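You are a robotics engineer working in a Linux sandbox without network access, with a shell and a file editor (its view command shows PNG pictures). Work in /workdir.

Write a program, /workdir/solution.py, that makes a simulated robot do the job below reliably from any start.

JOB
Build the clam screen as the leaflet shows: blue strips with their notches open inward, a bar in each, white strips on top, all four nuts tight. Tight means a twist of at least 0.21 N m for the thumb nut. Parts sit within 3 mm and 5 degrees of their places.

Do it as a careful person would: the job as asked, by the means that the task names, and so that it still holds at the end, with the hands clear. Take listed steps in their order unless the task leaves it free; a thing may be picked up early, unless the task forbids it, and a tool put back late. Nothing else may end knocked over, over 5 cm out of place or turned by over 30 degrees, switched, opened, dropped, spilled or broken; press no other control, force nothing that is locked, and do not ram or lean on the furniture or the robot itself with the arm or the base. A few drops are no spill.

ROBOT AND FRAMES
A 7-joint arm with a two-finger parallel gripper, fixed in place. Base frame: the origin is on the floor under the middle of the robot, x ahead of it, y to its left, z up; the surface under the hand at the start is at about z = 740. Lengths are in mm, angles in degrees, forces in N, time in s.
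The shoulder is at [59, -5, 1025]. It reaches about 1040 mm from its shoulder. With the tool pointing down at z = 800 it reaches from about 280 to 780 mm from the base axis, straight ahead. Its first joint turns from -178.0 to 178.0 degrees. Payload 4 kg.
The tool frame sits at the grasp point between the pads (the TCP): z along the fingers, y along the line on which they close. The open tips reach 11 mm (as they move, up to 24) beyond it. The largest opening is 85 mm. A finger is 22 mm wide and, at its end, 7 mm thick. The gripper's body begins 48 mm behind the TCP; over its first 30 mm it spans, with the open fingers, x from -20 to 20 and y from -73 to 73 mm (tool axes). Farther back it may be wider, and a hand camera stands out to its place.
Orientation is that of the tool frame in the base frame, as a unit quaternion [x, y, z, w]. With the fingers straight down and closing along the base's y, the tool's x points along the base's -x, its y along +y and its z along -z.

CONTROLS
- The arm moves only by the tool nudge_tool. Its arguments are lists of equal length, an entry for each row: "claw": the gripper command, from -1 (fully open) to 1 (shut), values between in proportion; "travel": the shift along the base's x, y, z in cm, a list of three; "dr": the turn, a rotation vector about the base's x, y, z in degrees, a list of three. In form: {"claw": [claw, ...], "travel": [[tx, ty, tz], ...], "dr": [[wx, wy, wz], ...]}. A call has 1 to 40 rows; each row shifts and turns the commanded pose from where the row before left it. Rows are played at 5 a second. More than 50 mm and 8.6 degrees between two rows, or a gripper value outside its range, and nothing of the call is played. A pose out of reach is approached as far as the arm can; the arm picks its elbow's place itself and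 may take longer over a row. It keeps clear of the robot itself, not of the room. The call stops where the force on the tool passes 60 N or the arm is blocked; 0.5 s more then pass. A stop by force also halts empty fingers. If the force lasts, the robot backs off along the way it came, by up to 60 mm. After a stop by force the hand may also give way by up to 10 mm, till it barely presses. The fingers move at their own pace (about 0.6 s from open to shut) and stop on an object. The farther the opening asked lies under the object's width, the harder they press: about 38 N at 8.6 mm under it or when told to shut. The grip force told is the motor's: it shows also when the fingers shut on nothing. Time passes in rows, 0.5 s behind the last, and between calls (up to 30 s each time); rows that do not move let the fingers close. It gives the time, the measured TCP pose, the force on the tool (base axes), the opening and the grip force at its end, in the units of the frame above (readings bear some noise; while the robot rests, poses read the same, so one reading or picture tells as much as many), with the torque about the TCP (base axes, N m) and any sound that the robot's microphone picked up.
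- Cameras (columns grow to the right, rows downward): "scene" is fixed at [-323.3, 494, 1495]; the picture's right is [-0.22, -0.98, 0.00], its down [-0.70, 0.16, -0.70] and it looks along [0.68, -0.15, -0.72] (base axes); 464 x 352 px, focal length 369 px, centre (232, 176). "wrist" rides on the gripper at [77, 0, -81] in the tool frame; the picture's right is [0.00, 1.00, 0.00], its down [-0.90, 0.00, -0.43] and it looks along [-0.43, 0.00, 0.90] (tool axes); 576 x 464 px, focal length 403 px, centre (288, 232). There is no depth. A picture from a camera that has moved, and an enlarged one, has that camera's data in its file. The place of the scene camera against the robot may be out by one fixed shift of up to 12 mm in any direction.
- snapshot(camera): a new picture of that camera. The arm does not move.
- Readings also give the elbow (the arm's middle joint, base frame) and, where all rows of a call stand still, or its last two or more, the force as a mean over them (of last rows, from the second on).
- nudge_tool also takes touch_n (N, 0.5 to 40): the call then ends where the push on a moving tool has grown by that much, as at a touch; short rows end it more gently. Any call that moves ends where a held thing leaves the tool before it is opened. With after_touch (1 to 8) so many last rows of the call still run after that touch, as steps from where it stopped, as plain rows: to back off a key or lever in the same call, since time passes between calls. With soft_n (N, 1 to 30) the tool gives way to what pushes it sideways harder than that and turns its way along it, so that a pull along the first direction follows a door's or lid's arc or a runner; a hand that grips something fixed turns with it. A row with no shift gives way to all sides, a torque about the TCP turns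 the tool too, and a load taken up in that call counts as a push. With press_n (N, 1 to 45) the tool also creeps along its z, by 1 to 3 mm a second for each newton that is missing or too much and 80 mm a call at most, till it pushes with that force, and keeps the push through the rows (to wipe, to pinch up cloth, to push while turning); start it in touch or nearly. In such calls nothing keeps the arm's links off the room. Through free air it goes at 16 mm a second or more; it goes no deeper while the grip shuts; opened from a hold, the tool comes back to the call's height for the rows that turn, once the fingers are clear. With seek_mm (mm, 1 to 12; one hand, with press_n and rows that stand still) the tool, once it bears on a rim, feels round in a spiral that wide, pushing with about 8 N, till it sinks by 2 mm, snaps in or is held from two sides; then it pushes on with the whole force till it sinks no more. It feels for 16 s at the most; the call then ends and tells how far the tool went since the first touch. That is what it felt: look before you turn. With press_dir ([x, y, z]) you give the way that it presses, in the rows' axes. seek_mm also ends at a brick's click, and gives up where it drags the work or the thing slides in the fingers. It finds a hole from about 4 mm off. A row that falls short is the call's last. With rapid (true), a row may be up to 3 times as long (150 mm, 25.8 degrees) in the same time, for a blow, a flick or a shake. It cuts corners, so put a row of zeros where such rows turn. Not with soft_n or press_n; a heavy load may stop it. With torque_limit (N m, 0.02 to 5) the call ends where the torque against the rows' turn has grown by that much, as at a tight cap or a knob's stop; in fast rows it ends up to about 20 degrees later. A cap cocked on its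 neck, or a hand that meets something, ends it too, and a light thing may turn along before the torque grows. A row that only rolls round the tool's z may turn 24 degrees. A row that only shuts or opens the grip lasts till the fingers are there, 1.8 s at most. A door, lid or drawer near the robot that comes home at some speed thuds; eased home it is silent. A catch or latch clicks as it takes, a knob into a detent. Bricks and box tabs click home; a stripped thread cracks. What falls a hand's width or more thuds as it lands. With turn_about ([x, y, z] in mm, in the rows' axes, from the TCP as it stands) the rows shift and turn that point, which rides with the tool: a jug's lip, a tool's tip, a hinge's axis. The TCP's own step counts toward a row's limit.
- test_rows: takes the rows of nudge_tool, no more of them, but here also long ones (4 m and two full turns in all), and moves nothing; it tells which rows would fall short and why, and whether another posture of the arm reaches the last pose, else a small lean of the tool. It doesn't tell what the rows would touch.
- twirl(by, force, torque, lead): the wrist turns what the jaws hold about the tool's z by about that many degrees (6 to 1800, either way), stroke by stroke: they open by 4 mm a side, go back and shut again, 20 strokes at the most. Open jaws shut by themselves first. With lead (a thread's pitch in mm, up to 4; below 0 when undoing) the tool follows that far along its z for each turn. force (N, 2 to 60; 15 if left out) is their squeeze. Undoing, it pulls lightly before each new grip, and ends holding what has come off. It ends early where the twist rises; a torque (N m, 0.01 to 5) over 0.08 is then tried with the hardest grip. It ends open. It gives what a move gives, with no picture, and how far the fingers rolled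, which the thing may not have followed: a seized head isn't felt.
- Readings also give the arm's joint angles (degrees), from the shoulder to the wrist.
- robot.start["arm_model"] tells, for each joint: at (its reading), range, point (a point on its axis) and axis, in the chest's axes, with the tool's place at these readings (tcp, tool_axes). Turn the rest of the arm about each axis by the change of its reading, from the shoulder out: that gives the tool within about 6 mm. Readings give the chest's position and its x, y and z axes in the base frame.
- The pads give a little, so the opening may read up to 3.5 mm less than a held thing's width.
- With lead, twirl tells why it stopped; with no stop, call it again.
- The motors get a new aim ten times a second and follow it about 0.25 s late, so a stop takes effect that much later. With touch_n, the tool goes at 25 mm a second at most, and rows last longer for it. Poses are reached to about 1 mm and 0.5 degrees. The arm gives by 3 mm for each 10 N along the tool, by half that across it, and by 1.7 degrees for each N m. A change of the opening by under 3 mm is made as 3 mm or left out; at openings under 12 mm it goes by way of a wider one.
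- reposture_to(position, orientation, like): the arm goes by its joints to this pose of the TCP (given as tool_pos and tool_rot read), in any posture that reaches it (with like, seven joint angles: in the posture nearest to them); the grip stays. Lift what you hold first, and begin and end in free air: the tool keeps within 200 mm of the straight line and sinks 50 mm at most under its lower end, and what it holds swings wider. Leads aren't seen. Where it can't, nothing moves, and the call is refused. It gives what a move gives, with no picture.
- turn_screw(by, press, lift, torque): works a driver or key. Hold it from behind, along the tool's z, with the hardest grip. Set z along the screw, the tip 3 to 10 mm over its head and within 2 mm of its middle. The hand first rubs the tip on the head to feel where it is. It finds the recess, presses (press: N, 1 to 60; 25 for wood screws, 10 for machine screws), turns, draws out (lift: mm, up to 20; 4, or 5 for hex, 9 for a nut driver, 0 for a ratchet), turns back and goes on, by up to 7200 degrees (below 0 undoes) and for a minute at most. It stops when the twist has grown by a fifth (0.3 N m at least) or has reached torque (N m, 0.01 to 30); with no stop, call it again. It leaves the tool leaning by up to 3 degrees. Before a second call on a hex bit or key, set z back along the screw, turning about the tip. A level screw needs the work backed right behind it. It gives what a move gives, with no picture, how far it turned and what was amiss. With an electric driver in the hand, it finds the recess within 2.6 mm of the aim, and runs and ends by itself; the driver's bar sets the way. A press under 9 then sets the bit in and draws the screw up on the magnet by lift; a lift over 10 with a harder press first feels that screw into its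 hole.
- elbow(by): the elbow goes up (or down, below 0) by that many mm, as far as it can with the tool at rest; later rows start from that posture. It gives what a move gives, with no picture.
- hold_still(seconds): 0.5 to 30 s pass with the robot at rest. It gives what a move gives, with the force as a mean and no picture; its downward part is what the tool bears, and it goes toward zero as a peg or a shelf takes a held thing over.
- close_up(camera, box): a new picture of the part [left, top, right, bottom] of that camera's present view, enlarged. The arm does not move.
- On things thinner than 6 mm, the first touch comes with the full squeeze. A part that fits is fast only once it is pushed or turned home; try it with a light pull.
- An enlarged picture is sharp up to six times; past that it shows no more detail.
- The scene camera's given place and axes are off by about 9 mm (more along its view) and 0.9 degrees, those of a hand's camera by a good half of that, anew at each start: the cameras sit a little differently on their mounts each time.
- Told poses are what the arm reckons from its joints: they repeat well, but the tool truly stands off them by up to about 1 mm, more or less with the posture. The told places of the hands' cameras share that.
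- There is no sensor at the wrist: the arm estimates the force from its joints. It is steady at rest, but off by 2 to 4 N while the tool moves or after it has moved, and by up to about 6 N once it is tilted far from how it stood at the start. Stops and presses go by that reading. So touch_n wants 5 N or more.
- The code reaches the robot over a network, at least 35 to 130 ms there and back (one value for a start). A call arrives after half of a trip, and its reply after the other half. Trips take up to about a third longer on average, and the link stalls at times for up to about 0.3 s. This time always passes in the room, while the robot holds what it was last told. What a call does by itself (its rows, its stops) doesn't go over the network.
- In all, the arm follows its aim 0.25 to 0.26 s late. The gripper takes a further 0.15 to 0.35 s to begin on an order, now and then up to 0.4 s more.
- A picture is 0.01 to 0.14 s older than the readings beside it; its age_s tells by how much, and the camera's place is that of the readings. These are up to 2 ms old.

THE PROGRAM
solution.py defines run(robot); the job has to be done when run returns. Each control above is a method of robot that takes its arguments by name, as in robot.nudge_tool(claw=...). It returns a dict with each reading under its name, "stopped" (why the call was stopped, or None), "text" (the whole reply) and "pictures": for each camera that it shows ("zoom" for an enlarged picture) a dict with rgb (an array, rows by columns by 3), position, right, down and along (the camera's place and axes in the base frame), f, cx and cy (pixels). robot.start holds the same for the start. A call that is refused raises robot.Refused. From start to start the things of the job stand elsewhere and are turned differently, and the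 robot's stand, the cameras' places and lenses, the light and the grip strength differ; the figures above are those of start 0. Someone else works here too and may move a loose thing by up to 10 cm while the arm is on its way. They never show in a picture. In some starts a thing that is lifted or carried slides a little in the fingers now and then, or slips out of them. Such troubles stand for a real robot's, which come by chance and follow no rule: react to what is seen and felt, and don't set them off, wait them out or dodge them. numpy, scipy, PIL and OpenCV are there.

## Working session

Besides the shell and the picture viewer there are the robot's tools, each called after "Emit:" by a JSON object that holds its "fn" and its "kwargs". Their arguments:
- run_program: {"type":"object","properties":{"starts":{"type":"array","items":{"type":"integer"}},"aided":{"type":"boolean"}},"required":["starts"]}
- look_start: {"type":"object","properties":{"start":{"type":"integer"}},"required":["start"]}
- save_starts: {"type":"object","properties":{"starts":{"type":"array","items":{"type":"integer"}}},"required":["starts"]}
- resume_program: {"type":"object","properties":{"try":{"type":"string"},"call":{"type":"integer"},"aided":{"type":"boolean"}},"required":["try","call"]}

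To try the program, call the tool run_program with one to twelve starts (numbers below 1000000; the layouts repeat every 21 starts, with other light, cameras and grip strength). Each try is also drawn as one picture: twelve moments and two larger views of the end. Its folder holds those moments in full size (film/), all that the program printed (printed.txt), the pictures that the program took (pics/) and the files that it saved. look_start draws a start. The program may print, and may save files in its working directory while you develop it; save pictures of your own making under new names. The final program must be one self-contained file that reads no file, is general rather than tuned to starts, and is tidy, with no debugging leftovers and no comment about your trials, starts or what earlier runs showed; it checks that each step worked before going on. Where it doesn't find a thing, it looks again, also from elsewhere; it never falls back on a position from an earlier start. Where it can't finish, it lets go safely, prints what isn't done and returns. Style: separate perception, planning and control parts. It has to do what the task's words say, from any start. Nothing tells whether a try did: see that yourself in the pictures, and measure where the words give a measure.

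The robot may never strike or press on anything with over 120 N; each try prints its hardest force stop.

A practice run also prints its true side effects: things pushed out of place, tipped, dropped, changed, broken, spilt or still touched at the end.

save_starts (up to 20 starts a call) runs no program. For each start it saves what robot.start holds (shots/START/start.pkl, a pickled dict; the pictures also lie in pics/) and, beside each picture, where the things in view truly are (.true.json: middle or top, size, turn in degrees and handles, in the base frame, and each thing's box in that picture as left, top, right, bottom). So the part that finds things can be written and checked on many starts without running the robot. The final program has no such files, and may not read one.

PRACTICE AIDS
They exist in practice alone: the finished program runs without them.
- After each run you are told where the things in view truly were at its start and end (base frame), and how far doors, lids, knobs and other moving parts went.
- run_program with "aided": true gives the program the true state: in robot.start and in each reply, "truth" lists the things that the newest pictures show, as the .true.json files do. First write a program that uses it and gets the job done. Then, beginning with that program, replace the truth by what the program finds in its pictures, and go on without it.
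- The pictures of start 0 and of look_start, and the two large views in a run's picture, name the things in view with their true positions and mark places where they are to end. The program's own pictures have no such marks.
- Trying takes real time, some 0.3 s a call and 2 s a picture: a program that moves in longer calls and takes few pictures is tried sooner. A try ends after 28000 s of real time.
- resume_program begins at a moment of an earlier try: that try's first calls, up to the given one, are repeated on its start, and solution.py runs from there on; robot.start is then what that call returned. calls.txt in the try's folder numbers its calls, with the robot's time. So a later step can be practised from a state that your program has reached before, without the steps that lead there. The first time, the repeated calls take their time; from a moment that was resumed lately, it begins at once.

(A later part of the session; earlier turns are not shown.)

```bash
cd /workdir && ls src dev runs | head -80 && wc -l src/*.py && cat mk.sh && cat src/00_head.py src/10_view.py
```

```text
dev:
base.py
catch.py
dump.py
ed.py
geo.py
geo2.py
geo3.py
geo4.py
layouts.pkl
lib.py
mk_layouts.py
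mont.py
plot_layouts.py
rep.py
res.py
sum.sh
t_chart.py
t_find.py
t_g1.py
t_plan.py
tail.py
tr.sh

runs:
002_start0
004_start0
005_start0
006_start0
007_start100
007_start101
008_start100
008_start101
009_start105
009_start106
009_start107
009_start108
009_start109
009_start110
009_start111
009_start112
009_start113
009_start114
010_start115
010_start116
010_start117
010_start118
010_start119
010_start120
010_start121
010_start122
010_start123
010_start124
011_start0
011_start6
012_start0
012_start15
012_start19
012_start7
013_start0
013_start15
013_start19
013_start7
014_start0
015_start0
016_start0
016_start7
017_start22
017_start23
017_start27
017_start34
018_start44
018_start46
018_start48
018_start49
019_start22
020_start48
021_start48
022_start46
022_start50
  203 src/00_head.py
  290 src/10_view.py
  374 src/20_gauge.py
  398 src/30_plan.py
  111 src/40_arm.py
  455 src/50_build.py
 1831 total
#!/bin/bash
# mk.sh [final | extra files...]
cd /workdir
if [ "$1" = final ]; then cat src/*.py > solution.py; else cat src/*.py dev/tail.py "$@" > solution.py; fi
python3 -m py_compile solution.py && wc -l solution.py
"""Builds the clam screen: blue strips, eight bars, white strips, four thumb nuts.

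The parts are dimensions, geometry, perception (Chart, Gauge, Eye), planning
(Planner), control (Arm) and the job itself (Builder). Lengths are in mm and
angles in degrees. A part's own x runs along it, its z points up, and its
origin is the middle of its underside.
"""
import contextlib
import copy
import itertools
from dataclasses import dataclass
from functools import cached_property

import cv2
import numpy as np
from scipy.spatial import ConvexHull, KDTree
from scipy.spatial.transform import Rotation

# ---------------------------------------------------------------- dimensions

TABLE = 740.0

FRAME_HALF = (166.0, 100.0)
RAIL_INNER, RAIL_TOP = 70.0, 20.0
PLATE_INNER, PLATE_TOP = 162.0, 34.0
STUD_X, STUD_Y = 143.0, 85.0
STUD_SHOULDER, STUD_TOP = 41.0, 57.5

SIZE = {
    "blue": (316.0, 22.0, 15.2),
    "white": (316.0, 22.0, 10.0),
    "bar": (183.0, 10.0, 10.0),
    "nut": (28.0, 28.0, 17.0),
}
COUNT = {"blue": 2, "bar": 8, "white": 2, "nut": 4}
SEAT = {"blue": 20.0, "bar": 25.0, "white": 35.2, "nut": 45.2}
STRIP_HOLE, NUT_HOLE = 3.65, 3.2
TOOTH_TOP, TEETH_END = 13.0, 122.0
NOTCHES = (np.arange(8) - 3.5) * 31.0
RACK_LIFT, RACK_RAIL = 5.0, 56.0
NUT_ENTRY, THREAD = 6.0, 1.0
LEAFLET_HALF, LEAFLET_DEPTH, LEAFLET_TOP = 215.0, 157.0, 267.0

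FULL_OPENING = 85.0
UP = np.array([0.0, 0.0, 1.0])


class Trouble(Exception):
    """A step did not work out; looking again and retrying may mend it."""


class Slip(Trouble):
    """The held part has left the fingers."""


class DeadEnd(Exception):
    """There is no point in trying again."""


# ------------------------------------------------------------------ geometry

def wrap(angle, period=360.0):
    return (angle + period / 2) % period - period / 2


def unit(heading):
    a = np.radians(heading)
    return np.stack([np.cos(a), np.sin(a), np.zeros_like(a)], -1)


def bearing(vector):
    return float(np.degrees(np.arctan2(vector[1], vector[0])))


def span(a, b):
    """Level distance between two points."""
    return float(np.hypot(a[0] - b[0], a[1] - b[1]))


def euler(axes, *angles):
    return Rotation.from_euler(axes, angles if len(angles) > 1 else angles[0],
                               degrees=True).as_matrix()


def lattice(xs, ys, zs):
    """All points with these coordinates, as rows."""
    axes = np.meshgrid(xs, ys, zs, indexing="ij")
    return np.stack(axes, -1).reshape(-1, 3).astype(float)


class Pose:
    """A rigid placement; calling it maps its own points to the outer frame."""

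    def __init__(self, p=(0, 0, 0), R=np.eye(3)):
        self.p = np.array(p, float)
        self.R = np.array(R, float)

    @staticmethod
    def level(x=0.0, y=0.0, z=0.0, heading=0.0):
        return Pose((x, y, z), euler("z", heading))

    @staticmethod
    def step(six):
        """From a shift and a rotation vector."""
        return Pose(six[:3], Rotation.from_rotvec(six[3:], degrees=True).as_matrix())

    def __call__(self, points):
        return np.asarray(points, float) @ self.R.T + self.p

    def __matmul__(self, other):
        return Pose(self(other.p), self.R @ other.R)

    @property
    def inverse(self):
        return Pose(-self.p @ self.R, self.R.T)

    @property
    def heading(self):
        return bearing(self.R[:, 0])

    def moved(self, shift):
        return Pose(self.p + shift, self.R)

    def at_height(self, z):
        return Pose((self.p[0], self.p[1], z), self.R)

    def turn_to(self, other):
        return Rotation.from_matrix(other.R @ self.R.T).as_rotvec(degrees=True)

    def toward(self, other, share):
        turn = Rotation.from_rotvec(share * self.turn_to(other), degrees=True)
        return Pose(self.p + share * (other.p - self.p), turn.as_matrix() @ self.R)


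@dataclass
class Box:
    pose: Pose
    low: tuple
    high: tuple

    def distance(self, points):
        local = self.pose.inverse(points)
        gap = np.maximum(self.low - local, local - self.high)
        return float((np.linalg.norm(np.maximum(gap, 0), axis=-1) + np.minimum(gap.max(-1), 0)).min())

    def outline(self, margin=0.0, count=9):
        """Points along its four edges in x, with a margin on all sides but the lower."""
        (x0, y0, z0), (x1, y1, z1) = np.subtract(self.low, (margin, margin, 0)), np.add(self.high, margin)
        return self.pose(lattice(np.linspace(x0, x1, count), (y0, y1), (z0, z1)))


def end_plates(frame):
    return [Box(frame @ Pose.level(heading=heading), (PLATE_INNER, -FRAME_HALF[1], 0), (*FRAME_HALF, PLATE_TOP))
            for heading in (0, 180)]


@dataclass(eq=False)
class Part:
    """A loose, held or fitted part; wall is the closed side of a blue strip in its own y."""
    kind: str
    pose: Pose
    wall: int = 0
    score: float = 1.0

    def at(self, pose):
        return Part(self.kind, pose, self.wall, self.score)

    def within(self, outer):
        return self.at(outer @ self.pose)

    def turned(self, angle):
        """The same part, described with its x pointing another way."""
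        wall = self.wall if angle == 0 else -self.wall
        return Part(self.kind, self.pose @ Pose.level(heading=angle), wall, self.score)

    @property
    def box(self):
        length, width, height = SIZE[self.kind]
        return Box(self.pose, (-length / 2, -width / 2, 0), (length / 2, width / 2, height))

    @property
    def axis(self):
        """The two ends of the line through its middle."""
        length, _, height = SIZE[self.kind]
        return self.pose(lattice((-length / 2, length / 2), 0, height / 2))

    def outline(self, margin=0.0, count=9):
        return self.box.outline(margin, count)


FINGERS_DOWN = np.diag([1.0, -1.0, -1.0])


def hand_pose(p, heading, pitch=0.0, roll=0.0):
    """The tool pointing down, camera toward heading; pitch swings the fingers that way."""
    return Pose(p, euler("ZXY", heading, roll, -pitch) @ FINGERS_DOWN)


def hand_angles(pose):
    heading, roll, pitch = Rotation.from_matrix(pose.R @ FINGERS_DOWN).as_euler("ZXY", degrees=True)
    return heading, -pitch, roll


# ---------------------------------------------------------------- perception

def fingertip(opening):
    """How far the fingers reach beyond the TCP."""
    return float(np.interp(opening, (0, 30, 55, FULL_OPENING), (23, 22, 18, 10)))


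def ramp(value, low, high):
    return np.clip((value - low) / (high - low), 0, 1)


def told_pose(picture):
    axes = np.c_[picture["right"], picture["down"], picture["along"]]
    return Pose(picture["position"], Rotation.from_matrix(axes).as_matrix())


class View:
    """A wrist picture, the hand's pose when it was taken, and what hides the table in it."""

    def __init__(self, picture, eye, reading, opening):
        self.rgb = picture["rgb"].astype(np.float32)
        self.focal = picture["f"]
        self.middle = np.array([picture["cx"], picture["cy"]]) - 0.5
        self.eye, self.told, self.reading = eye, told_pose(picture), reading
        self.clear = np.zeros(self.rgb.shape[:2], np.uint8)
        self.clear[3:-3, 3:-3] = 1
        self._hide_fingers(opening)

    @property
    def tool(self):
        return self.told.moved(-self.eye.offset) @ self.eye.nominal.inverse

    @property
    def camera(self):
        return self.tool @ self.eye.mount

    def project(self, points, camera=None):
        local = (camera or self.camera).inverse(points)
        return self.middle + self.focal * local[..., :2] / np.maximum(local[..., 2:], 5.0)

    def cast(self, pixels, z):
        """Where the rays of these pixels meet the level z, at most 1.2 m from the camera."""
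        flat = (np.asarray(pixels, float) - self.middle) / self.focal
        camera = self.camera
        rays = np.concatenate([flat, np.ones_like(flat[..., :1])], -1) @ camera.R.T
        return camera.p + rays * np.minimum((camera.p[2] - z) / np.maximum(-rays[..., 2:], 1e-3), 1200)

    def without(self, things):
        """The same view with these parts or boxes blanked out."""
        view = copy.copy(self)
        view.clear = self.clear.copy()
        for thing in things:
            outline = thing.outline(1.0)
            for k in range(0, len(outline) - 4, 4):
                view._hide(outline[k:k + 8])
        return view

    def shows(self, points):
        return bool(self.read(self.clear, self.project(points))[1].all())

    def _hide(self, points):
        if self.camera.inverse(points)[:, 2].min() > 10:
            hull = cv2.convexHull(self.project(points).round().astype(np.int32))
            cv2.fillConvexPoly(self.clear, hull, 0)

    def _hide_fingers(self, opening):
        slack, tip, inner = 2.0, fingertip(opening), opening / 2
        for side in (-1, 1):
            joints = ((11, inner + 8, tip), (11, inner + 22, tip - 22), (20, inner + 45, tip - 62))
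            self._hide(self.tool(np.vstack([
                lattice((-x - slack, x + slack), (side * (inner - slack), side * (y + slack)), z + slack)
                for x, y, z in joints])))

    def read(self, image, pixels):
        """Values of an image at pixels, and whether these show the scene."""
        pixels = np.asarray(pixels, np.float32)
        grid = pixels if pixels.ndim == 3 else pixels.reshape(1, -1, 2)
        values = cv2.remap(image, grid, None, cv2.INTER_LINEAR, borderMode=cv2.BORDER_REPLICATE)
        seen = cv2.remap(self.clear, grid, None, cv2.INTER_NEAREST) > 0
        shape = pixels.shape[:-1]
        return values.reshape(shape + image.shape[2:]), seen.reshape(shape)

    @cached_property
    def table_colour(self):
        pixels = self.rgb[::4, ::4].reshape(-1, 3)
        green = pixels[:, 1] > 1.15 * np.maximum(pixels[:, 0], pixels[:, 2]) + 4
        if green.mean() > 0.03:
            self.eye.table_colour = np.percentile(pixels[green], 60, axis=0)
        return self.eye.table_colour

    @cached_property
    def tones(self):
        """Contrast images, about 1 on the named colour and 0 on its usual background."""
        red, green, blue = cv2.split(cv2.GaussianBlur(self.rgb, (0, 0), 0.7))
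        table = self.table_colour
        greenness = (green - (red + blue) / 2) / (table[1] - (table[0] + table[2]) / 2)
        light = (red + green + blue + 30) / (table.sum() + 30)
        blueness = (blue - (red + green) / 2) / (0.8 * table[1])
        return {
            "steel": -greenness,
            "blue": blueness,
            "white": (red - table[0]) / (0.8 * table[1]),
            "grey": ramp(greenness / light, 0.8, 0.15) * ramp(blueness / light, 0.65, 0.3),
            "light": light,
        }

    @cached_property
    def classes(self):
        """How far each pixel belongs to each of CLASSES."""
        tones = self.tones
        light, grey = tones["light"], tones["grey"]
        return cv2.merge([ramp(-tones["steel"] / light, 0.15, 0.8), ramp(tones["blue"] / light, 0.3, 0.65),
                          grey, grey * ramp(light, 1.05, 1.35), grey * ramp(light, 0.95, 0.7)])


CLASSES = ("green", "blue", "grey", "white", "dark")
LAYERS = CLASSES + ("off table",)


@dataclass
class Template:
    """How a thing looks from above: patches (colour mix, x0, x1, y0, y1) on a level."""
    level: float
    period: float
    cell: float
    patches: list
    enough: float = 0.7


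def mirrored(mix, *boxes):
    """Patches and their mirror images in both axes."""
    images = {(*sorted((sx * x0, sx * x1)), *sorted((sy * y0, sy * y1)))
              for x0, x1, y0, y1 in boxes for sx in (-1, 1) for sy in (-1, 1)}
    return [(mix, *box) for box in sorted(images)]


def ground(*others):
    """The table, what lies beyond its edge, or less surely these other colours."""
    return {"green": 1.0, "off table": 0.85, **dict.fromkeys(others, 0.6)}


def strip_template(kind, level, *others):
    return Template(level, 180, 3, mirrored({kind: 1.0}, (0, 135, -9, 9), (135, 156, -9, 9))
                    + mirrored(ground(*others), (0, 150, 14, 21), (161, 171, -9, 9)))


GREY, SOLID, DARK = {"grey": 1.0}, {"grey": 1.0, "blue": 1.0}, {"dark": 1.0}
TEMPLATES = {
    "blue": strip_template("blue", 10, "grey"),
    "white": strip_template("white", 8, "blue", "dark"),
    "bar": Template(12, 180, 2, mirrored(GREY, (0, 45, -3, 3), (72, 90, -3, 3))
                    + mirrored(ground("blue"), (70, 92, 5, 13), (93, 103, -4, 4))),
    "nut": Template(12, 0, 2, mirrored(DARK, (0, 10, 0, 10))
                    + mirrored(ground("blue", "white"), (16, 23, -6, 6), (-6, 6, 16, 23), (11, 18, 11, 18))),
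    "frame": Template(20, 180, 4, mirrored(SOLID, (0, 120, 73, 97), (120, 140, 73, 97), (140, 160, 73, 97))
                      + mirrored(ground(), (0, 144, 48, 64), (120, 144, -48, 48))
                      + mirrored(ground("white"), (0, 150, 104, 116))
                      + mirrored(ground("white", "blue"), (172, 184, -96, 96))),
    "leaflet": Template(0, 360, 6, [({"white": 1.0}, 2, 14, y, y + 105) for y in range(-210, 210, 105)]
                        + [(GREY, 14, 80, -200, 200), (ground("dark"), -12, -2, -200, 200),
                           (ground(), -6, 8, 220, 240), (ground(), -6, 8, -240, -220)]),
}


def fallen_template(kind, mix, others, half_width, slack):
    """A part that may lie on anything, and at any height: its colour, with others all round."""
    length, _, height = SIZE[kind]
    end = length / 2
    return Template(height / 2, 180, 2, mirrored(mix, (0, end / 2, -half_width, half_width),
                                                 (end / 2, end - slack, -half_width, half_width))
                    + mirrored(others, (0, end - slack, half_width, half_width + 6),
                               (end + slack, end + slack + 10, -half_width, half_width)), 0.56)


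ANYTHING = dict.fromkeys(("green", "blue", "grey", "off table"), 1.0)
FALLEN = {
    "blue": fallen_template("blue", {"blue": 1.0}, {**ANYTHING, "blue": 0.0}, 12, 7),
    "white": fallen_template("white", {"white": 1.0}, {**ANYTHING, "white": -1.0}, 11.5, 7),
    "bar": fallen_template("bar", GREY, {**ANYTHING, "grey": 0.0}, 4.2, 4),
    "nut": Template(8.5, 0, 2, mirrored(DARK, (0, 10, 0, 10))
                    + mirrored({**ANYTHING, "dark": -1.0}, (15, 21, -6, 6), (-6, 6, 15, 21), (11, 17, 11, 17)), 0.6),
}


def likeness(fits):
    """One score from the fits of all patches; the worst of them counts extra."""
    return 0.6 * np.mean(fits, 0) + 0.4 * np.min(fits, 0)


def same_place(kind, a, b):
    x, y, _ = np.abs(b.inverse(a.p))
    return (x < SIZE[kind][0] / 2 + 8 and y < SIZE[kind][1] / 2 + 10) if kind in SIZE else x + y < 200


class Chart:
    """Finds things in a view by laying templates over it, seen from above.

    Given inset (how far inside the table's edge places lie), it looks for things on the table only, and
    what lies beyond the edge counts as background whatever its colour.
    """

    UNSEEN = 0.45

    def __init__(self, view, inset=None, templates=TEMPLATES):
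        self.view, self.inset, self.templates = view, inset, templates

    def colours(self, points):
        """The colour classes at these places, and whether they are in sight."""
        return self.view.read(self.view.classes, self.view.project(points))

    def _fits(self, points, mixes):
        classes, seen = self.colours(points)
        weights = np.array([[mix.get(name, 0.0) for name in LAYERS] for mix in mixes], np.float32)
        fits = classes @ weights[:, :-1].T
        if self.inset and weights[:, -1].any():
            fits = np.maximum(fits, (self.inset(points) < 0)[..., None] * weights[:, -1])
        return np.where(seen[..., None], np.clip(fits, 0, 1), np.float32(self.UNSEEN))

    def find(self, kind, near=None, within=150.0, lift=0.0):
        """(score, pose) of each thing of this kind, best first; lift is its height off the table."""
        template = self.templates[kind]
        z = TABLE + template.level + lift
        if near is None:
            rows, columns = self.view.clear.shape
            outline = self.view.cast(lattice((0, columns), (0, rows), 0)[:, :2], z)
            near = outline.mean(0)
            within = min(600.0, max(span(corner, near) for corner in outline) * 0.8)
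        found = []
        for pose in self._peaks(template, near, within, z):
            if all(not same_place(kind, pose, other) for _, other in found):
                score, pose = self.polish(kind, pose.at_height(TABLE + lift))
                if score > template.enough and all(not same_place(kind, pose, other) for _, other in found):
                    found.append((score, pose))
        return sorted(found, key=lambda item: -item[0])

    def share(self, name, points):
        """How much of these places has the named colour."""
        classes, seen = self.colours(points)
        return float(classes[seen, CLASSES.index(name)].mean()) if seen.any() else 0.0

    def _peaks(self, template, middle, within, z):
        mixes = [patch[0] for patch in template.patches]
        distinct = [mix for k, mix in enumerate(mixes) if mix not in mixes[:k]]
        boxes = np.rint(np.array([patch[1:] for patch in template.patches]) / template.cell).astype(int)
        rim, half = np.abs(boxes).max() + 1, int(within / template.cell)
        steps = np.arange(-half - rim, half + rim + 1) * template.cell
        size, count = len(steps), 2 * half + 1
        chart = self._fits(lattice(middle[0] + steps, middle[1] + steps, z).reshape(size, size, 3), distinct)
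        layers = [np.ascontiguousarray(chart[..., k]) for k in range(len(distinct))]
        peaks = []
        for heading in np.arange(0, max(template.period, 1), 3.0):
            turn = cv2.getRotationMatrix2D(((size - 1) / 2,) * 2, -heading, 1.0)
            sums = [cv2.integral(cv2.warpAffine(layer, turn, (size, size)), sdepth=cv2.CV_32F) for layer in layers]
            fits = []
            for mix, (x0, x1, y0, y1) in zip(mixes, boxes + rim):
                s = sums[distinct.index(mix)]
                strips = s[x1:x1 + count] - s[x0:x0 + count]
                fits.append((strips[:, y1:y1 + count] - strips[:, y0:y0 + count]) / np.float32((x1 - x0) * (y1 - y0)))
            score = likeness(fits)
            best = (score > template.enough - 0.08) & (score >= cv2.dilate(score, np.ones((9, 9), np.uint8)))
            axes = Pose.level(middle[0], middle[1], z, heading)
            places = axes((np.argwhere(best) - half - 0.5) * template.cell @ np.eye(2, 3))
            keep = self.inset(places) > 0 if self.inset else slice(None)
            peaks += [(value, Pose(place, axes.R)) for value, place in zip(score[best][keep], places[keep])]
        return [pose for _, pose in sorted(peaks, key=lambda peak: -peak[0])[:80]]

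    def polish(self, kind, pose):
        """The best fit of the template close to this pose, and its score."""
        template = self.templates[kind]
        samples = [lattice(np.linspace(x0, x1, int(min((x1 - x0) / 1.5, 16)) + 2),
                           np.linspace(y0, y1, int(min((y1 - y0) / 1.5, 16)) + 2), template.level)
                   for _, x0, x1, y0, y1 in template.patches]
        owner = np.repeat(np.arange(len(samples)), [len(s) for s in samples])
        points, mixes = np.vstack(samples), [patch[0] for patch in template.patches]

        def fits(at):
            values = self._fits(at(points), mixes)[np.arange(len(owner)), owner]
            return np.bincount(owner, values) / np.bincount(owner)

        moves = [(1, 0, 0), (0, 1, 0), (0, 0, 0.5)][:3 if template.period else 2]
        best = fits(pose).mean()
        for scale in (2.0, 2.0, 1.0, 1.0, 0.5, 0.25):
            for (x, y, turn), way in itertools.product(moves, (scale, -scale)):
                trial = pose @ Pose.level(x * way, y * way, 0, turn * way)
                value = fits(trial).mean()
                if value > best:
                    best, pose = value, trial
        return float(likeness(fits(pose))), pose
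```

```bash
cd /workdir && cat src/20_gauge.py
```

```text
def straight_edge(start, end, outward, count):
    """Model points of an edge, as rows of (place, outward normal, direction)."""
    along = np.subtract(end, start) / np.linalg.norm(np.subtract(end, start))
    return np.array([(point, outward, along) for point in np.linspace(start, end, count)], float)


def hole_edge(middle, radius):
    spokes = unit(np.arange(0.0, 360.0, 15.0))
    return np.stack([middle + radius * spokes, -spokes, np.cross(UP, spokes)], 1)


FRAME_EDGES = np.concatenate(
    [straight_edge((-156, side * y, RAIL_TOP - 0.7), (156, side * y, RAIL_TOP - 0.7), (0, side * out, 0), 79)
     for side in (-1, 1) for y, out in ((RAIL_INNER, -1), (FRAME_HALF[1], 1))]
    + [straight_edge((side * x, -reach, PLATE_TOP - 0.5), (side * x, reach, PLATE_TOP - 0.5), (side * out, 0, 0), 40)
       for side in (-1, 1) for x, out, reach in ((PLATE_INNER, -1, 60), (FRAME_HALF[0], 1, 96))])


class Trace:
    """Where model edges really lie in a view: the steepest drop of a tone outward of each point."""

    def __init__(self, view, tone, pose, edges, reach, least=0.1):
        spots = view.project(pose(edges[:, 0]))
        along = view.project(pose(edges[:, 0] + edges[:, 2])) - spots
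        across = np.c_[-along[:, 1], along[:, 0]] / (np.linalg.norm(along, axis=1)[:, None] + 1e-9)
        outward = view.project(pose(edges[:, 0] + edges[:, 1])) - spots
        across *= np.sign((outward * across).sum(1))[:, None]
        steps = np.arange(-reach - 1.25, reach + 1.3, 0.25)
        profile, seen = view.read(tone, spots[:, None] + across[:, None] * steps[:, None])
        drop = (profile[:, :-8] - profile[:, 8:]) * (seen[:, :-8] & seen[:, 8:])
        rows, peak = np.arange(len(edges)), drop[:, 1:-1].argmax(1) + 1
        before, at, after = (drop[rows, peak + k] for k in (-1, 0, 1))
        offset = steps[4:-4][peak] + 0.125 * (before - after) / np.minimum(before - 2 * at + after, -1e-6)
        self.in_sight = seen[:, np.abs(steps) <= 2].all(1)
        self.found = self.in_sight & (at > least) & (at >= before) & (at >= after)
        self.view, self.points, self.across = view, edges[self.found, 0], across[self.found]
        self.pixels = (spots + across * offset[:, None])[self.found]

    def misses(self, pose, camera=None):
        return ((self.view.project(pose(self.points), camera) - self.pixels) * self.across).sum(1)

    def agreeing(self, pose, tolerance=1.2):
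        """For each model point, whether an edge was found where this pose has it."""
        agree = self.found.copy()
        agree[self.found] = np.abs(self.misses(pose)) < tolerance
        return agree


def robust_fit(misses, spread, start, scale):
    """The parameters that best explain pixel misses; spread is how far each is expected to stray."""
    spread, x = np.array(spread, float), np.array(start, float)
    for _ in range(3):
        miss = misses(x)
        slopes = np.array([(misses(x + step) - miss) / 1e-3 for step in np.diag(spread * 1e-3)]).T
        change = np.zeros(len(x))
        for _ in range(4):
            weighted = slopes.T / (scale ** 2 + (miss + slopes @ change) ** 2)
            change = -np.linalg.solve(weighted @ slopes + np.eye(len(x)), weighted @ miss + x / spread)
        x += change * spread
    return x


def fit_edges(view, tone, guess, edges, spread, reaches, least=0.1):
    """The pose near guess at which the edges fit the view, and the last trace."""
    x = np.zeros(6)
    for reach in reaches:
        trace = Trace(view, tone, guess @ Pose.step(x), edges, reach, least)
        x = robust_fit(lambda six: trace.misses(guess @ Pose.step(six)), spread, x, max(0.5, reach / 4))
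    return guess @ Pose.step(x), trace


class Gauge:
    """Measures things whose place is roughly known, to a fraction of a millimetre."""

    FIXED = 1e-3

    def __init__(self, view):
        self.view = view

    def frame(self, guess, covers, doubt=1.5):
        """The frame's pose from the edges that the covering parts leave in sight."""
        view = self.view.without(covers)
        reach = doubt * 3 * view.focal / (view.camera.p[2] - TABLE - RAIL_TOP)
        spread = (doubt, doubt, self.FIXED, self.FIXED, self.FIXED, doubt / 5)
        pose, trace = fit_edges(view, view.tones["steel"], guess, FRAME_EDGES, spread, (reach + 2, reach / 2 + 2, 2))
        agreeing = trace.agreeing(pose).sum()
        if agreeing < max(10, 0.45 * trace.in_sight.sum()):
            raise Trouble("the frame is not where it was")
        return Pose.level(*pose.p[:2], TABLE, pose.heading)

    def part(self, part, held):
        """The pose of a part that lies level, or that is held and may have slid or tipped."""
        measure = {"blue": self._strip, "white": self._strip, "bar": self._bar, "nut": self._nut}[part.kind]
        return measure(part, held)

    def _plan_view(self, image, pose, xs, ys, z):
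        points = pose(lattice(xs, ys, z)).reshape(len(xs), len(ys), 3)
        return self.view.read(image, self.view.project(points))

    def _hole(self, tone, pose, middle, radius, reach):
        """The pose shifted so that middle lies on the darkest round hole nearby, and its contrast."""
        cell, rim = 0.25, radius + 2.5
        xs, ys = (np.arange(-r - rim, r + rim + 0.01, cell) for r in reach)
        values, seen = self._plan_view(tone, pose, middle[0] + xs, middle[1] + ys, middle[2])
        if not seen.any():
            return pose, 0.0
        around = np.arange(-rim, rim + 0.01, cell)
        distance = np.hypot(around[:, None], around) - radius
        inside, outside = (distance > -1.6) & (distance < 0), (distance > 0) & (distance < 1.6)
        kernel = (outside / outside.sum() - inside / inside.sum()).astype(np.float32)
        whole = cv2.filter2D(seen.astype(np.float32), -1, np.abs(kernel) / 2, borderType=cv2.BORDER_CONSTANT)
        contrast = cv2.filter2D(values, -1, kernel) * (whole > 0.97)
        i, j = np.unravel_index(contrast.argmax(), contrast.shape)
        return pose @ Pose((xs[i], ys[j], 0)), float(contrast[i, j])

    def _strip(self, part, held):
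        length, width, height = SIZE[part.kind]
        tone, hole = self.view.tones[part.kind], np.array([STUD_X, 0, height])
        face, seen = self._plan_view(tone, part.pose, np.arange(100.0, 156), np.arange(-8.0, 9), height)
        top = np.percentile(face[seen], 75) if seen.any() else 0
        if top < 0.3:
            raise Trouble(f"no {part.kind} strip where it should be")
        pose, contrast = self._hole(ramp(tone / top, 0.55, 0.95).astype(np.float32), part.pose, hole, STRIP_HOLE, (25, 6))
        if contrast < 0.3:
            raise Trouble(f"the {part.kind} strip's hole is not in sight")
        edges = np.concatenate([hole_edge(hole, STRIP_HOLE), self._strip_side(part, -1), self._strip_side(part, 1)])
        spread = (3, 3, 6, 0.3, 4, 2) if held else (3, 3, 0.5, self.FIXED, self.FIXED, 3)
        pose, trace = fit_edges(self.view, tone / top, pose, edges[edges[:, 0, 0] > 0], spread, (10, 5, 2, 2))
        if trace.agreeing(pose).sum() < max(30, 0.45 * trace.in_sight.sum()):
            raise Trouble(f"the {part.kind} strip's edges don't fit")
        return pose

    @staticmethod
    def _strip_side(part, side):
        """The level stretches of a strip's upper edge on one side."""
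        length, width, height = SIZE[part.kind]
        end, y = length / 2 - 2, side * width / 2
        runs = [(-end, end, height)]
        if part.kind == "blue":
            runs = [(-end, -TEETH_END - 3, height), (TEETH_END + 3, end, height)]
            runs += ([(4 - TEETH_END, TEETH_END - 4, TOOTH_TOP)] if side == part.wall
                     else [(x + 9, x + 22, TOOTH_TOP) for x in NOTCHES[:-1]])
        return np.concatenate([straight_edge((x0, y, z), (x1, y, z), (0, side, 0), int((x1 - x0) / 2)) for x0, x1, z in runs])

    def _bar_sides(self, pose, start):
        """The outline of a bar's bright middle as the camera sees it."""
        length, _, height = SIZE["bar"]
        _, y, z = pose.inverse(self.view.camera.p) - height / 2 * UP
        return np.concatenate([
            straight_edge((start, *(4.2 * out + (0, height / 2))), (length / 2 - 4, *(4.2 * out + (0, height / 2))), (0, *out), 40)
            for out in np.array([(z, -y), (-z, y)]) / np.hypot(y, z)])

    def strip_lift(self, part):
        """How far the higher end of a strip stands off this pose, in a slanted view; None if it isn't there."""
        far_side = -np.sign(part.pose.inverse(self.view.camera.p)[1])
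        spread = (self.FIXED, 0.4, 8, self.FIXED, 4, 0.1)
        pose, trace = fit_edges(self.view, self.view.tones[part.kind], part.pose, self._strip_side(part, far_side),
                                spread, (16, 7, 4, 2))
        if trace.agreeing(pose, 1.5).sum() < max(20, 0.5 * trace.in_sight.sum()):
            return None
        ends = lattice((-STUD_X, STUD_X), 0, 0)
        return float(np.abs(pose(ends) - part.pose(ends))[:, 2].max())

    def wall_beyond(self, bar):
        """How much blue wall shows beyond the worse end of a bar, from above; None if the bar isn't there.

        A bar that rests on a wall instead of in the notch hides it.
        """
        half, cell, tones = SIZE["bar"][0] / 2, 0.25, self.view.tones
        body, _ = self._plan_view(tones["grey"], bar.pose, np.arange(6 - half, half - 6), np.arange(-3, 3.1, 0.5), 5.0)
        if body.mean() < 0.5:
            return None
        widths, top = [], TOOTH_TOP + SEAT["blue"] - SEAT["bar"]
        for end in (-1, 1):
            blue, _ = self._plan_view(tones["blue"] / tones["light"], bar.pose, end * (half + np.arange(-5, 9, cell)),
                                      np.arange(-10, 10.1, 0.5), top)
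            teeth = np.median(blue[:20, [0, 1, -2, -1]])
            widths.append((blue[:, 8:-8] > 0.5 * max(teeth, 0.3)).sum(0).min() * cell)
        return float(min(widths))

    def _bar(self, part, held):
        grey, (length, _, height) = self.view.tones["grey"], SIZE["bar"]
        shoulder, cell = length / 2 - 1, 0.5
        xs, ys = np.arange(shoulder - 50, shoulder + 30, cell), np.arange(-15, 15.1, cell)
        values, seen = self._plan_view(grey, part.pose, xs, ys, height - 2)
        across = np.convolve(values[:60].mean(0), np.r_[-np.ones(8), np.ones(17), -np.ones(8)], "valid")
        middle = across.argmax() + 16
        beyond = np.convolve((values[:, middle - 4:middle + 5].mean(1) < 0.5) & seen[:, middle], np.ones(4), "valid") == 4
        if not beyond.any() or beyond.argmax() < 30:
            raise Trouble("no bar end where it should be")
        pose = part.pose @ Pose((xs[beyond.argmax()] - length / 2, ys[middle], 0))
        sides = [self._bar_sides(pose, -30)]
        ends = [straight_edge((shoulder, side * 2.8, 8.8), (shoulder, side * 3.4, 8.8), (1, 0, 0), 4) for side in (-1, 1)]
        spread = (3, 3, self.FIXED, self.FIXED, self.FIXED, 1 if held else 3)
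        pose, trace = fit_edges(self.view, grey, pose, np.concatenate(ends + sides), spread, (7, 4, 3))
        agree = trace.agreeing(pose, 2.5)
        if agree[:8].sum() < 3 or agree.sum() < 0.4 * trace.in_sight.sum():
            raise Trouble("the bar's edges don't fit")
        return pose

    def _nut(self, part, held):
        light, hole = np.minimum(self.view.tones["light"], 0.8), np.array([0, 0, SIZE["nut"][2]])
        face, seen = self._plan_view(light, part.pose, np.arange(-9.0, 10), np.arange(-9.0, 10), hole[2])
        tone = np.minimum(light / np.median(face), 1.15).astype(np.float32)
        pose, contrast = self._hole(tone, part.pose, hole, NUT_HOLE, (8, 3 if held else 8))
        if contrast < 0.12:
            raise Trouble("no nut where it should be")
        spread = (2, 2) + (self.FIXED,) * 4
        return fit_edges(self.view, tone, pose, hole_edge(hole, NUT_HOLE), spread, (3, 2), 0.05)[0]

    def wall_side(self, pose):
        """The side of a blue strip, +1 or -1 in its own y, on which the notches are closed."""
        xs = np.arange(-TEETH_END + 4, TEETH_END - 4, 1.0)
        roughness = []
        for side in (-1, 1):
            light, seen = self._plan_view(self.view.tones["light"], pose, xs, side * np.array([8.0, 8.5, 9.0]), TOOTH_TOP)
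            waves = [np.exp(2j * np.pi * k * xs / (NOTCHES[1] - NOTCHES[0])) for k in (1, 2, 3)]
            weight = seen.all(1)
            if weight.sum() < 90:
                raise Trouble("too little of the blue strip is in sight")
            swing = (light.mean(1) - light[weight].mean()) * weight
            roughness.append(np.linalg.norm([swing @ wave for wave in waves]) / weight.sum())
        if max(roughness) < 1.5 * min(roughness):
            raise Trouble("can't tell which way the notches open")
        return 1 if roughness[1] < roughness[0] else -1


def triangulate(sightings):
    """A part's place in space from (view, level part) pairs, the first from above and the others from its sides."""
    view, first = sightings[0]
    local, length = first.pose.inverse, SIZE[first.kind][0]
    eyes = local([view.camera.p for view, _ in sightings])
    normals = np.array([np.cross(*(local(part.axis) - eye)) for eye, (_, part) in zip(eyes, sightings)])
    normals /= np.linalg.norm(normals, axis=1)[:, None]
    near, far = (np.r_[x, np.linalg.lstsq(normals[:, 1:], (normals * (eyes - (x, 0, 0))).sum(1), rcond=None)[0]]
                 for x in (-length / 2, length / 2))
    half, middle, along = SIZE[first.kind][2] / 2, (near + far) / 2, (far - near) / np.linalg.norm(far - near)
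    rises = np.array([near[2], far[2]]) - half
    middle[0] = ((eyes[0, 0] - (near[0], far[0])) * rises).mean() / (eyes[0, 2] - half)
    turn = euler("ZY", bearing(along), -np.degrees(np.arcsin(along[2])))
    return first.at(first.pose @ Pose(middle, turn) @ Pose(-half * UP))


class Eye:
    """The wrist camera; learns how it really sits on the hand."""

    def __init__(self, robot, arm):
        self.robot, self.arm = robot, arm
        self.offset = np.zeros(3)
        self.table_colour = np.array([115, 175, 125], np.float32)
        self.nominal = self.mount = arm.pose.inverse @ told_pose(robot.start["pictures"]["wrist"])

    def look(self):
        picture = self.robot.snapshot(camera="wrist")["pictures"]["wrist"]
        return View(picture, self, self.arm.pose, self.arm.width)

    def tie_to_arm(self, views):
        """Splits the gap between told camera places and arm readings into mount and fixed offset."""
        rows = np.vstack([np.c_[v.reading.R, np.eye(3)] for v in views] + [np.eye(6)[3:] * [[0.1], [0.1], [1.0]]])
        gaps = np.concatenate([v.told.p - v.reading.p for v in views] + [np.zeros(3)])
        place, self.offset = np.linalg.lstsq(rows, gaps, rcond=None)[0].reshape(2, 3)
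        turn = Rotation.from_matrix([v.reading.R.T @ v.told.R for v in views]).mean().as_matrix()
        self.nominal, self.mount = Pose(place, turn), Pose(place, turn) @ self.nominal.inverse @ self.mount

    def calibrate(self, views, frame, reaches):
        """Fits the camera's mount and the bare frame's pose to these views; returns the latter."""
        x = np.r_[(self.nominal.inverse @ self.mount).p,
                  Rotation.from_matrix(self.nominal.R.T @ self.mount.R).as_rotvec(degrees=True), 0, 0, 0]

        def unpack(values):
            return self.nominal @ Pose.step(values[:6]), frame @ Pose.level(*values[6:8], 0, values[8])

        def misses(values):
            mount, pose = unpack(values)
            return np.concatenate([trace.misses(pose, tool @ mount) for trace, tool in zip(traces, tools)])

        tools, pose = [view.tool for view in views], frame
        for reach in reaches:
            pixels = [max(2.0, reach * view.focal / (view.camera.p[2] - TABLE)) for view in views]
            traces = [Trace(view, view.tones["steel"], pose, FRAME_EDGES[::2], r) for view, r in zip(views, pixels)]
            x = robust_fit(misses, (8, 8, 8, 0.5, 0.5, 0.5, 20, 20, 5), x, max(0.5, max(pixels) / 4))
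            self.mount, pose = unpack(x)
        if any(trace.agreeing(pose).sum() < 0.5 * trace.in_sight.sum() for trace in traces):
            raise Trouble("the frame looks different from view to view")
        return pose


class Scene:
    """What is known of the things on the table; fitted parts are kept in the frame's axes."""

    def __init__(self):
        self.frame = self.leaflet = self.table = self.bare = None
        self.loose, self.fitted = [], []

    @property
    def covers(self):
        return [part.within(self.frame) for part in self.fitted]

    def of_kind(self, kind):
        return [part for part in self.loose if part.kind == kind]

    def forget(self, part):
        self.loose = [other for other in self.loose if other is not part]

    def inset(self, points):
        """How far inside the table's edge these points lie."""
        return -(np.asarray(points)[..., :2] @ self.table[:, :2].T + self.table[:, 2]).max(-1)

    def note_fixtures(self, views):
        """Finds the frame, the leaflet and the table's edge; returns whether all were seen."""
        found = [[item for view in views for item in Chart(view).find(kind)] for kind in ("frame", "leaflet")]
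        if all(found):
            self.frame, self.leaflet = (max(items, key=lambda item: item[0])[1] for items in found)
            self._note_table(views)
        return all(found)

    def _note_table(self, views):
        grid = lattice(np.arange(-500, 1400, 10), np.arange(-1000, 1400, 10), TABLE)
        green = np.zeros(len(grid), bool)
        for view in views:
            classes, seen = Chart(view).colours(grid.reshape(190, -1, 3))
            solid = cv2.erode((seen & (classes[..., 0] > 0.9)).astype(np.uint8), np.ones((2, 2), np.uint8))
            green |= solid.ravel() > 0
        _, labels = cv2.connectedComponents(green.reshape(190, -1).astype(np.uint8))
        largest = np.bincount(labels.ravel())[1:].argmax() + 1
        bare = grid[labels.ravel() == largest, :2]
        self.table, self.bare = ConvexHull(bare).equations, KDTree(bare)

    def is_bare(self, points):
        """Whether the table was seen to be bare at these places."""
        return bool(self.bare.query(points[:, :2])[0].max() < 8)

    def parts_in(self, view, kind):
        """The parts of this kind that are seen to lie flat on the table or in the rack."""
        chart = Chart(view.without(self.covers), self.inset)
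        parts = [Part(kind, pose, 0, score) for score, pose in chart.find(kind)]
        for part in parts:
            if kind == "bar" and chart.share("grey", part.pose(lattice((-RACK_RAIL, RACK_RAIL), (-11, 11), 10))) > 0.6:
                part.pose = part.pose.moved(RACK_LIFT * UP)
        return [part for part in parts if self._plausible(part)]

    def note_parts(self, view):
        """Renews the loose parts from a view; returns those that it shows whole."""
        view, whole = view.without(self.covers), []
        self.loose = [part for part in self.loose if not view.shows(part.outline(4))]
        for part in (part for kind in SIZE for part in self.parts_in(view, kind)):
            twins = [other for other in self.of_kind(part.kind) if same_place(part.kind, other.pose, part.pose)]
            shown = view.shows(part.outline(4))
            if shown or all(part.score > twin.score for twin in twins):
                self.loose = [other for other in self.loose if other not in twins] + [part]
                whole += [part] * shown
        return whole

    def stranger_in(self, view, lost, within):
        """The part near lost that is none of the known ones, as it would lie if level; None if there is none."""
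        known = [part for part in self.loose + self.covers if part.kind == lost.kind]
        chart = Chart(view.without(known + end_plates(self.frame) * (lost.kind == "bar")), self.inset, FALLEN)
        parts = [Part(lost.kind, pose, 0, score)
                 for lift in (0, 18, 36) for score, pose in chart.find(lost.kind, lost.pose.p, within, lift)]
        parts = [part for part in parts if self._plausible(part) and not self._is_rack(part)]
        return max(parts, key=lambda part: part.score, default=None)

    def _is_rack(self, part):
        """Whether a find is one of the rails that the loose bars lie on."""
        ends = [bar.pose.inverse(part.axis)[:, 0] for bar in self.of_kind("bar") if bar.pose.p[2] > TABLE + 1]
        return part.kind == "bar" and any(np.abs(xs - side * RACK_RAIL).max() < 20 for xs in ends for side in (-1, 1))

    def _plausible(self, part):
        """Whether a find lies on the table and not behind the leaflet; at the very edge it has to be a clear one."""
        x, y, _ = self.leaflet.inverse(part.pose.p)
        on_table = self.inset(part.pose.p) > (0 if part.score > 0.86 else 15)
        return on_table and (x < 0 or abs(y) > LEAFLET_HALF + 0.2 * x)
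```

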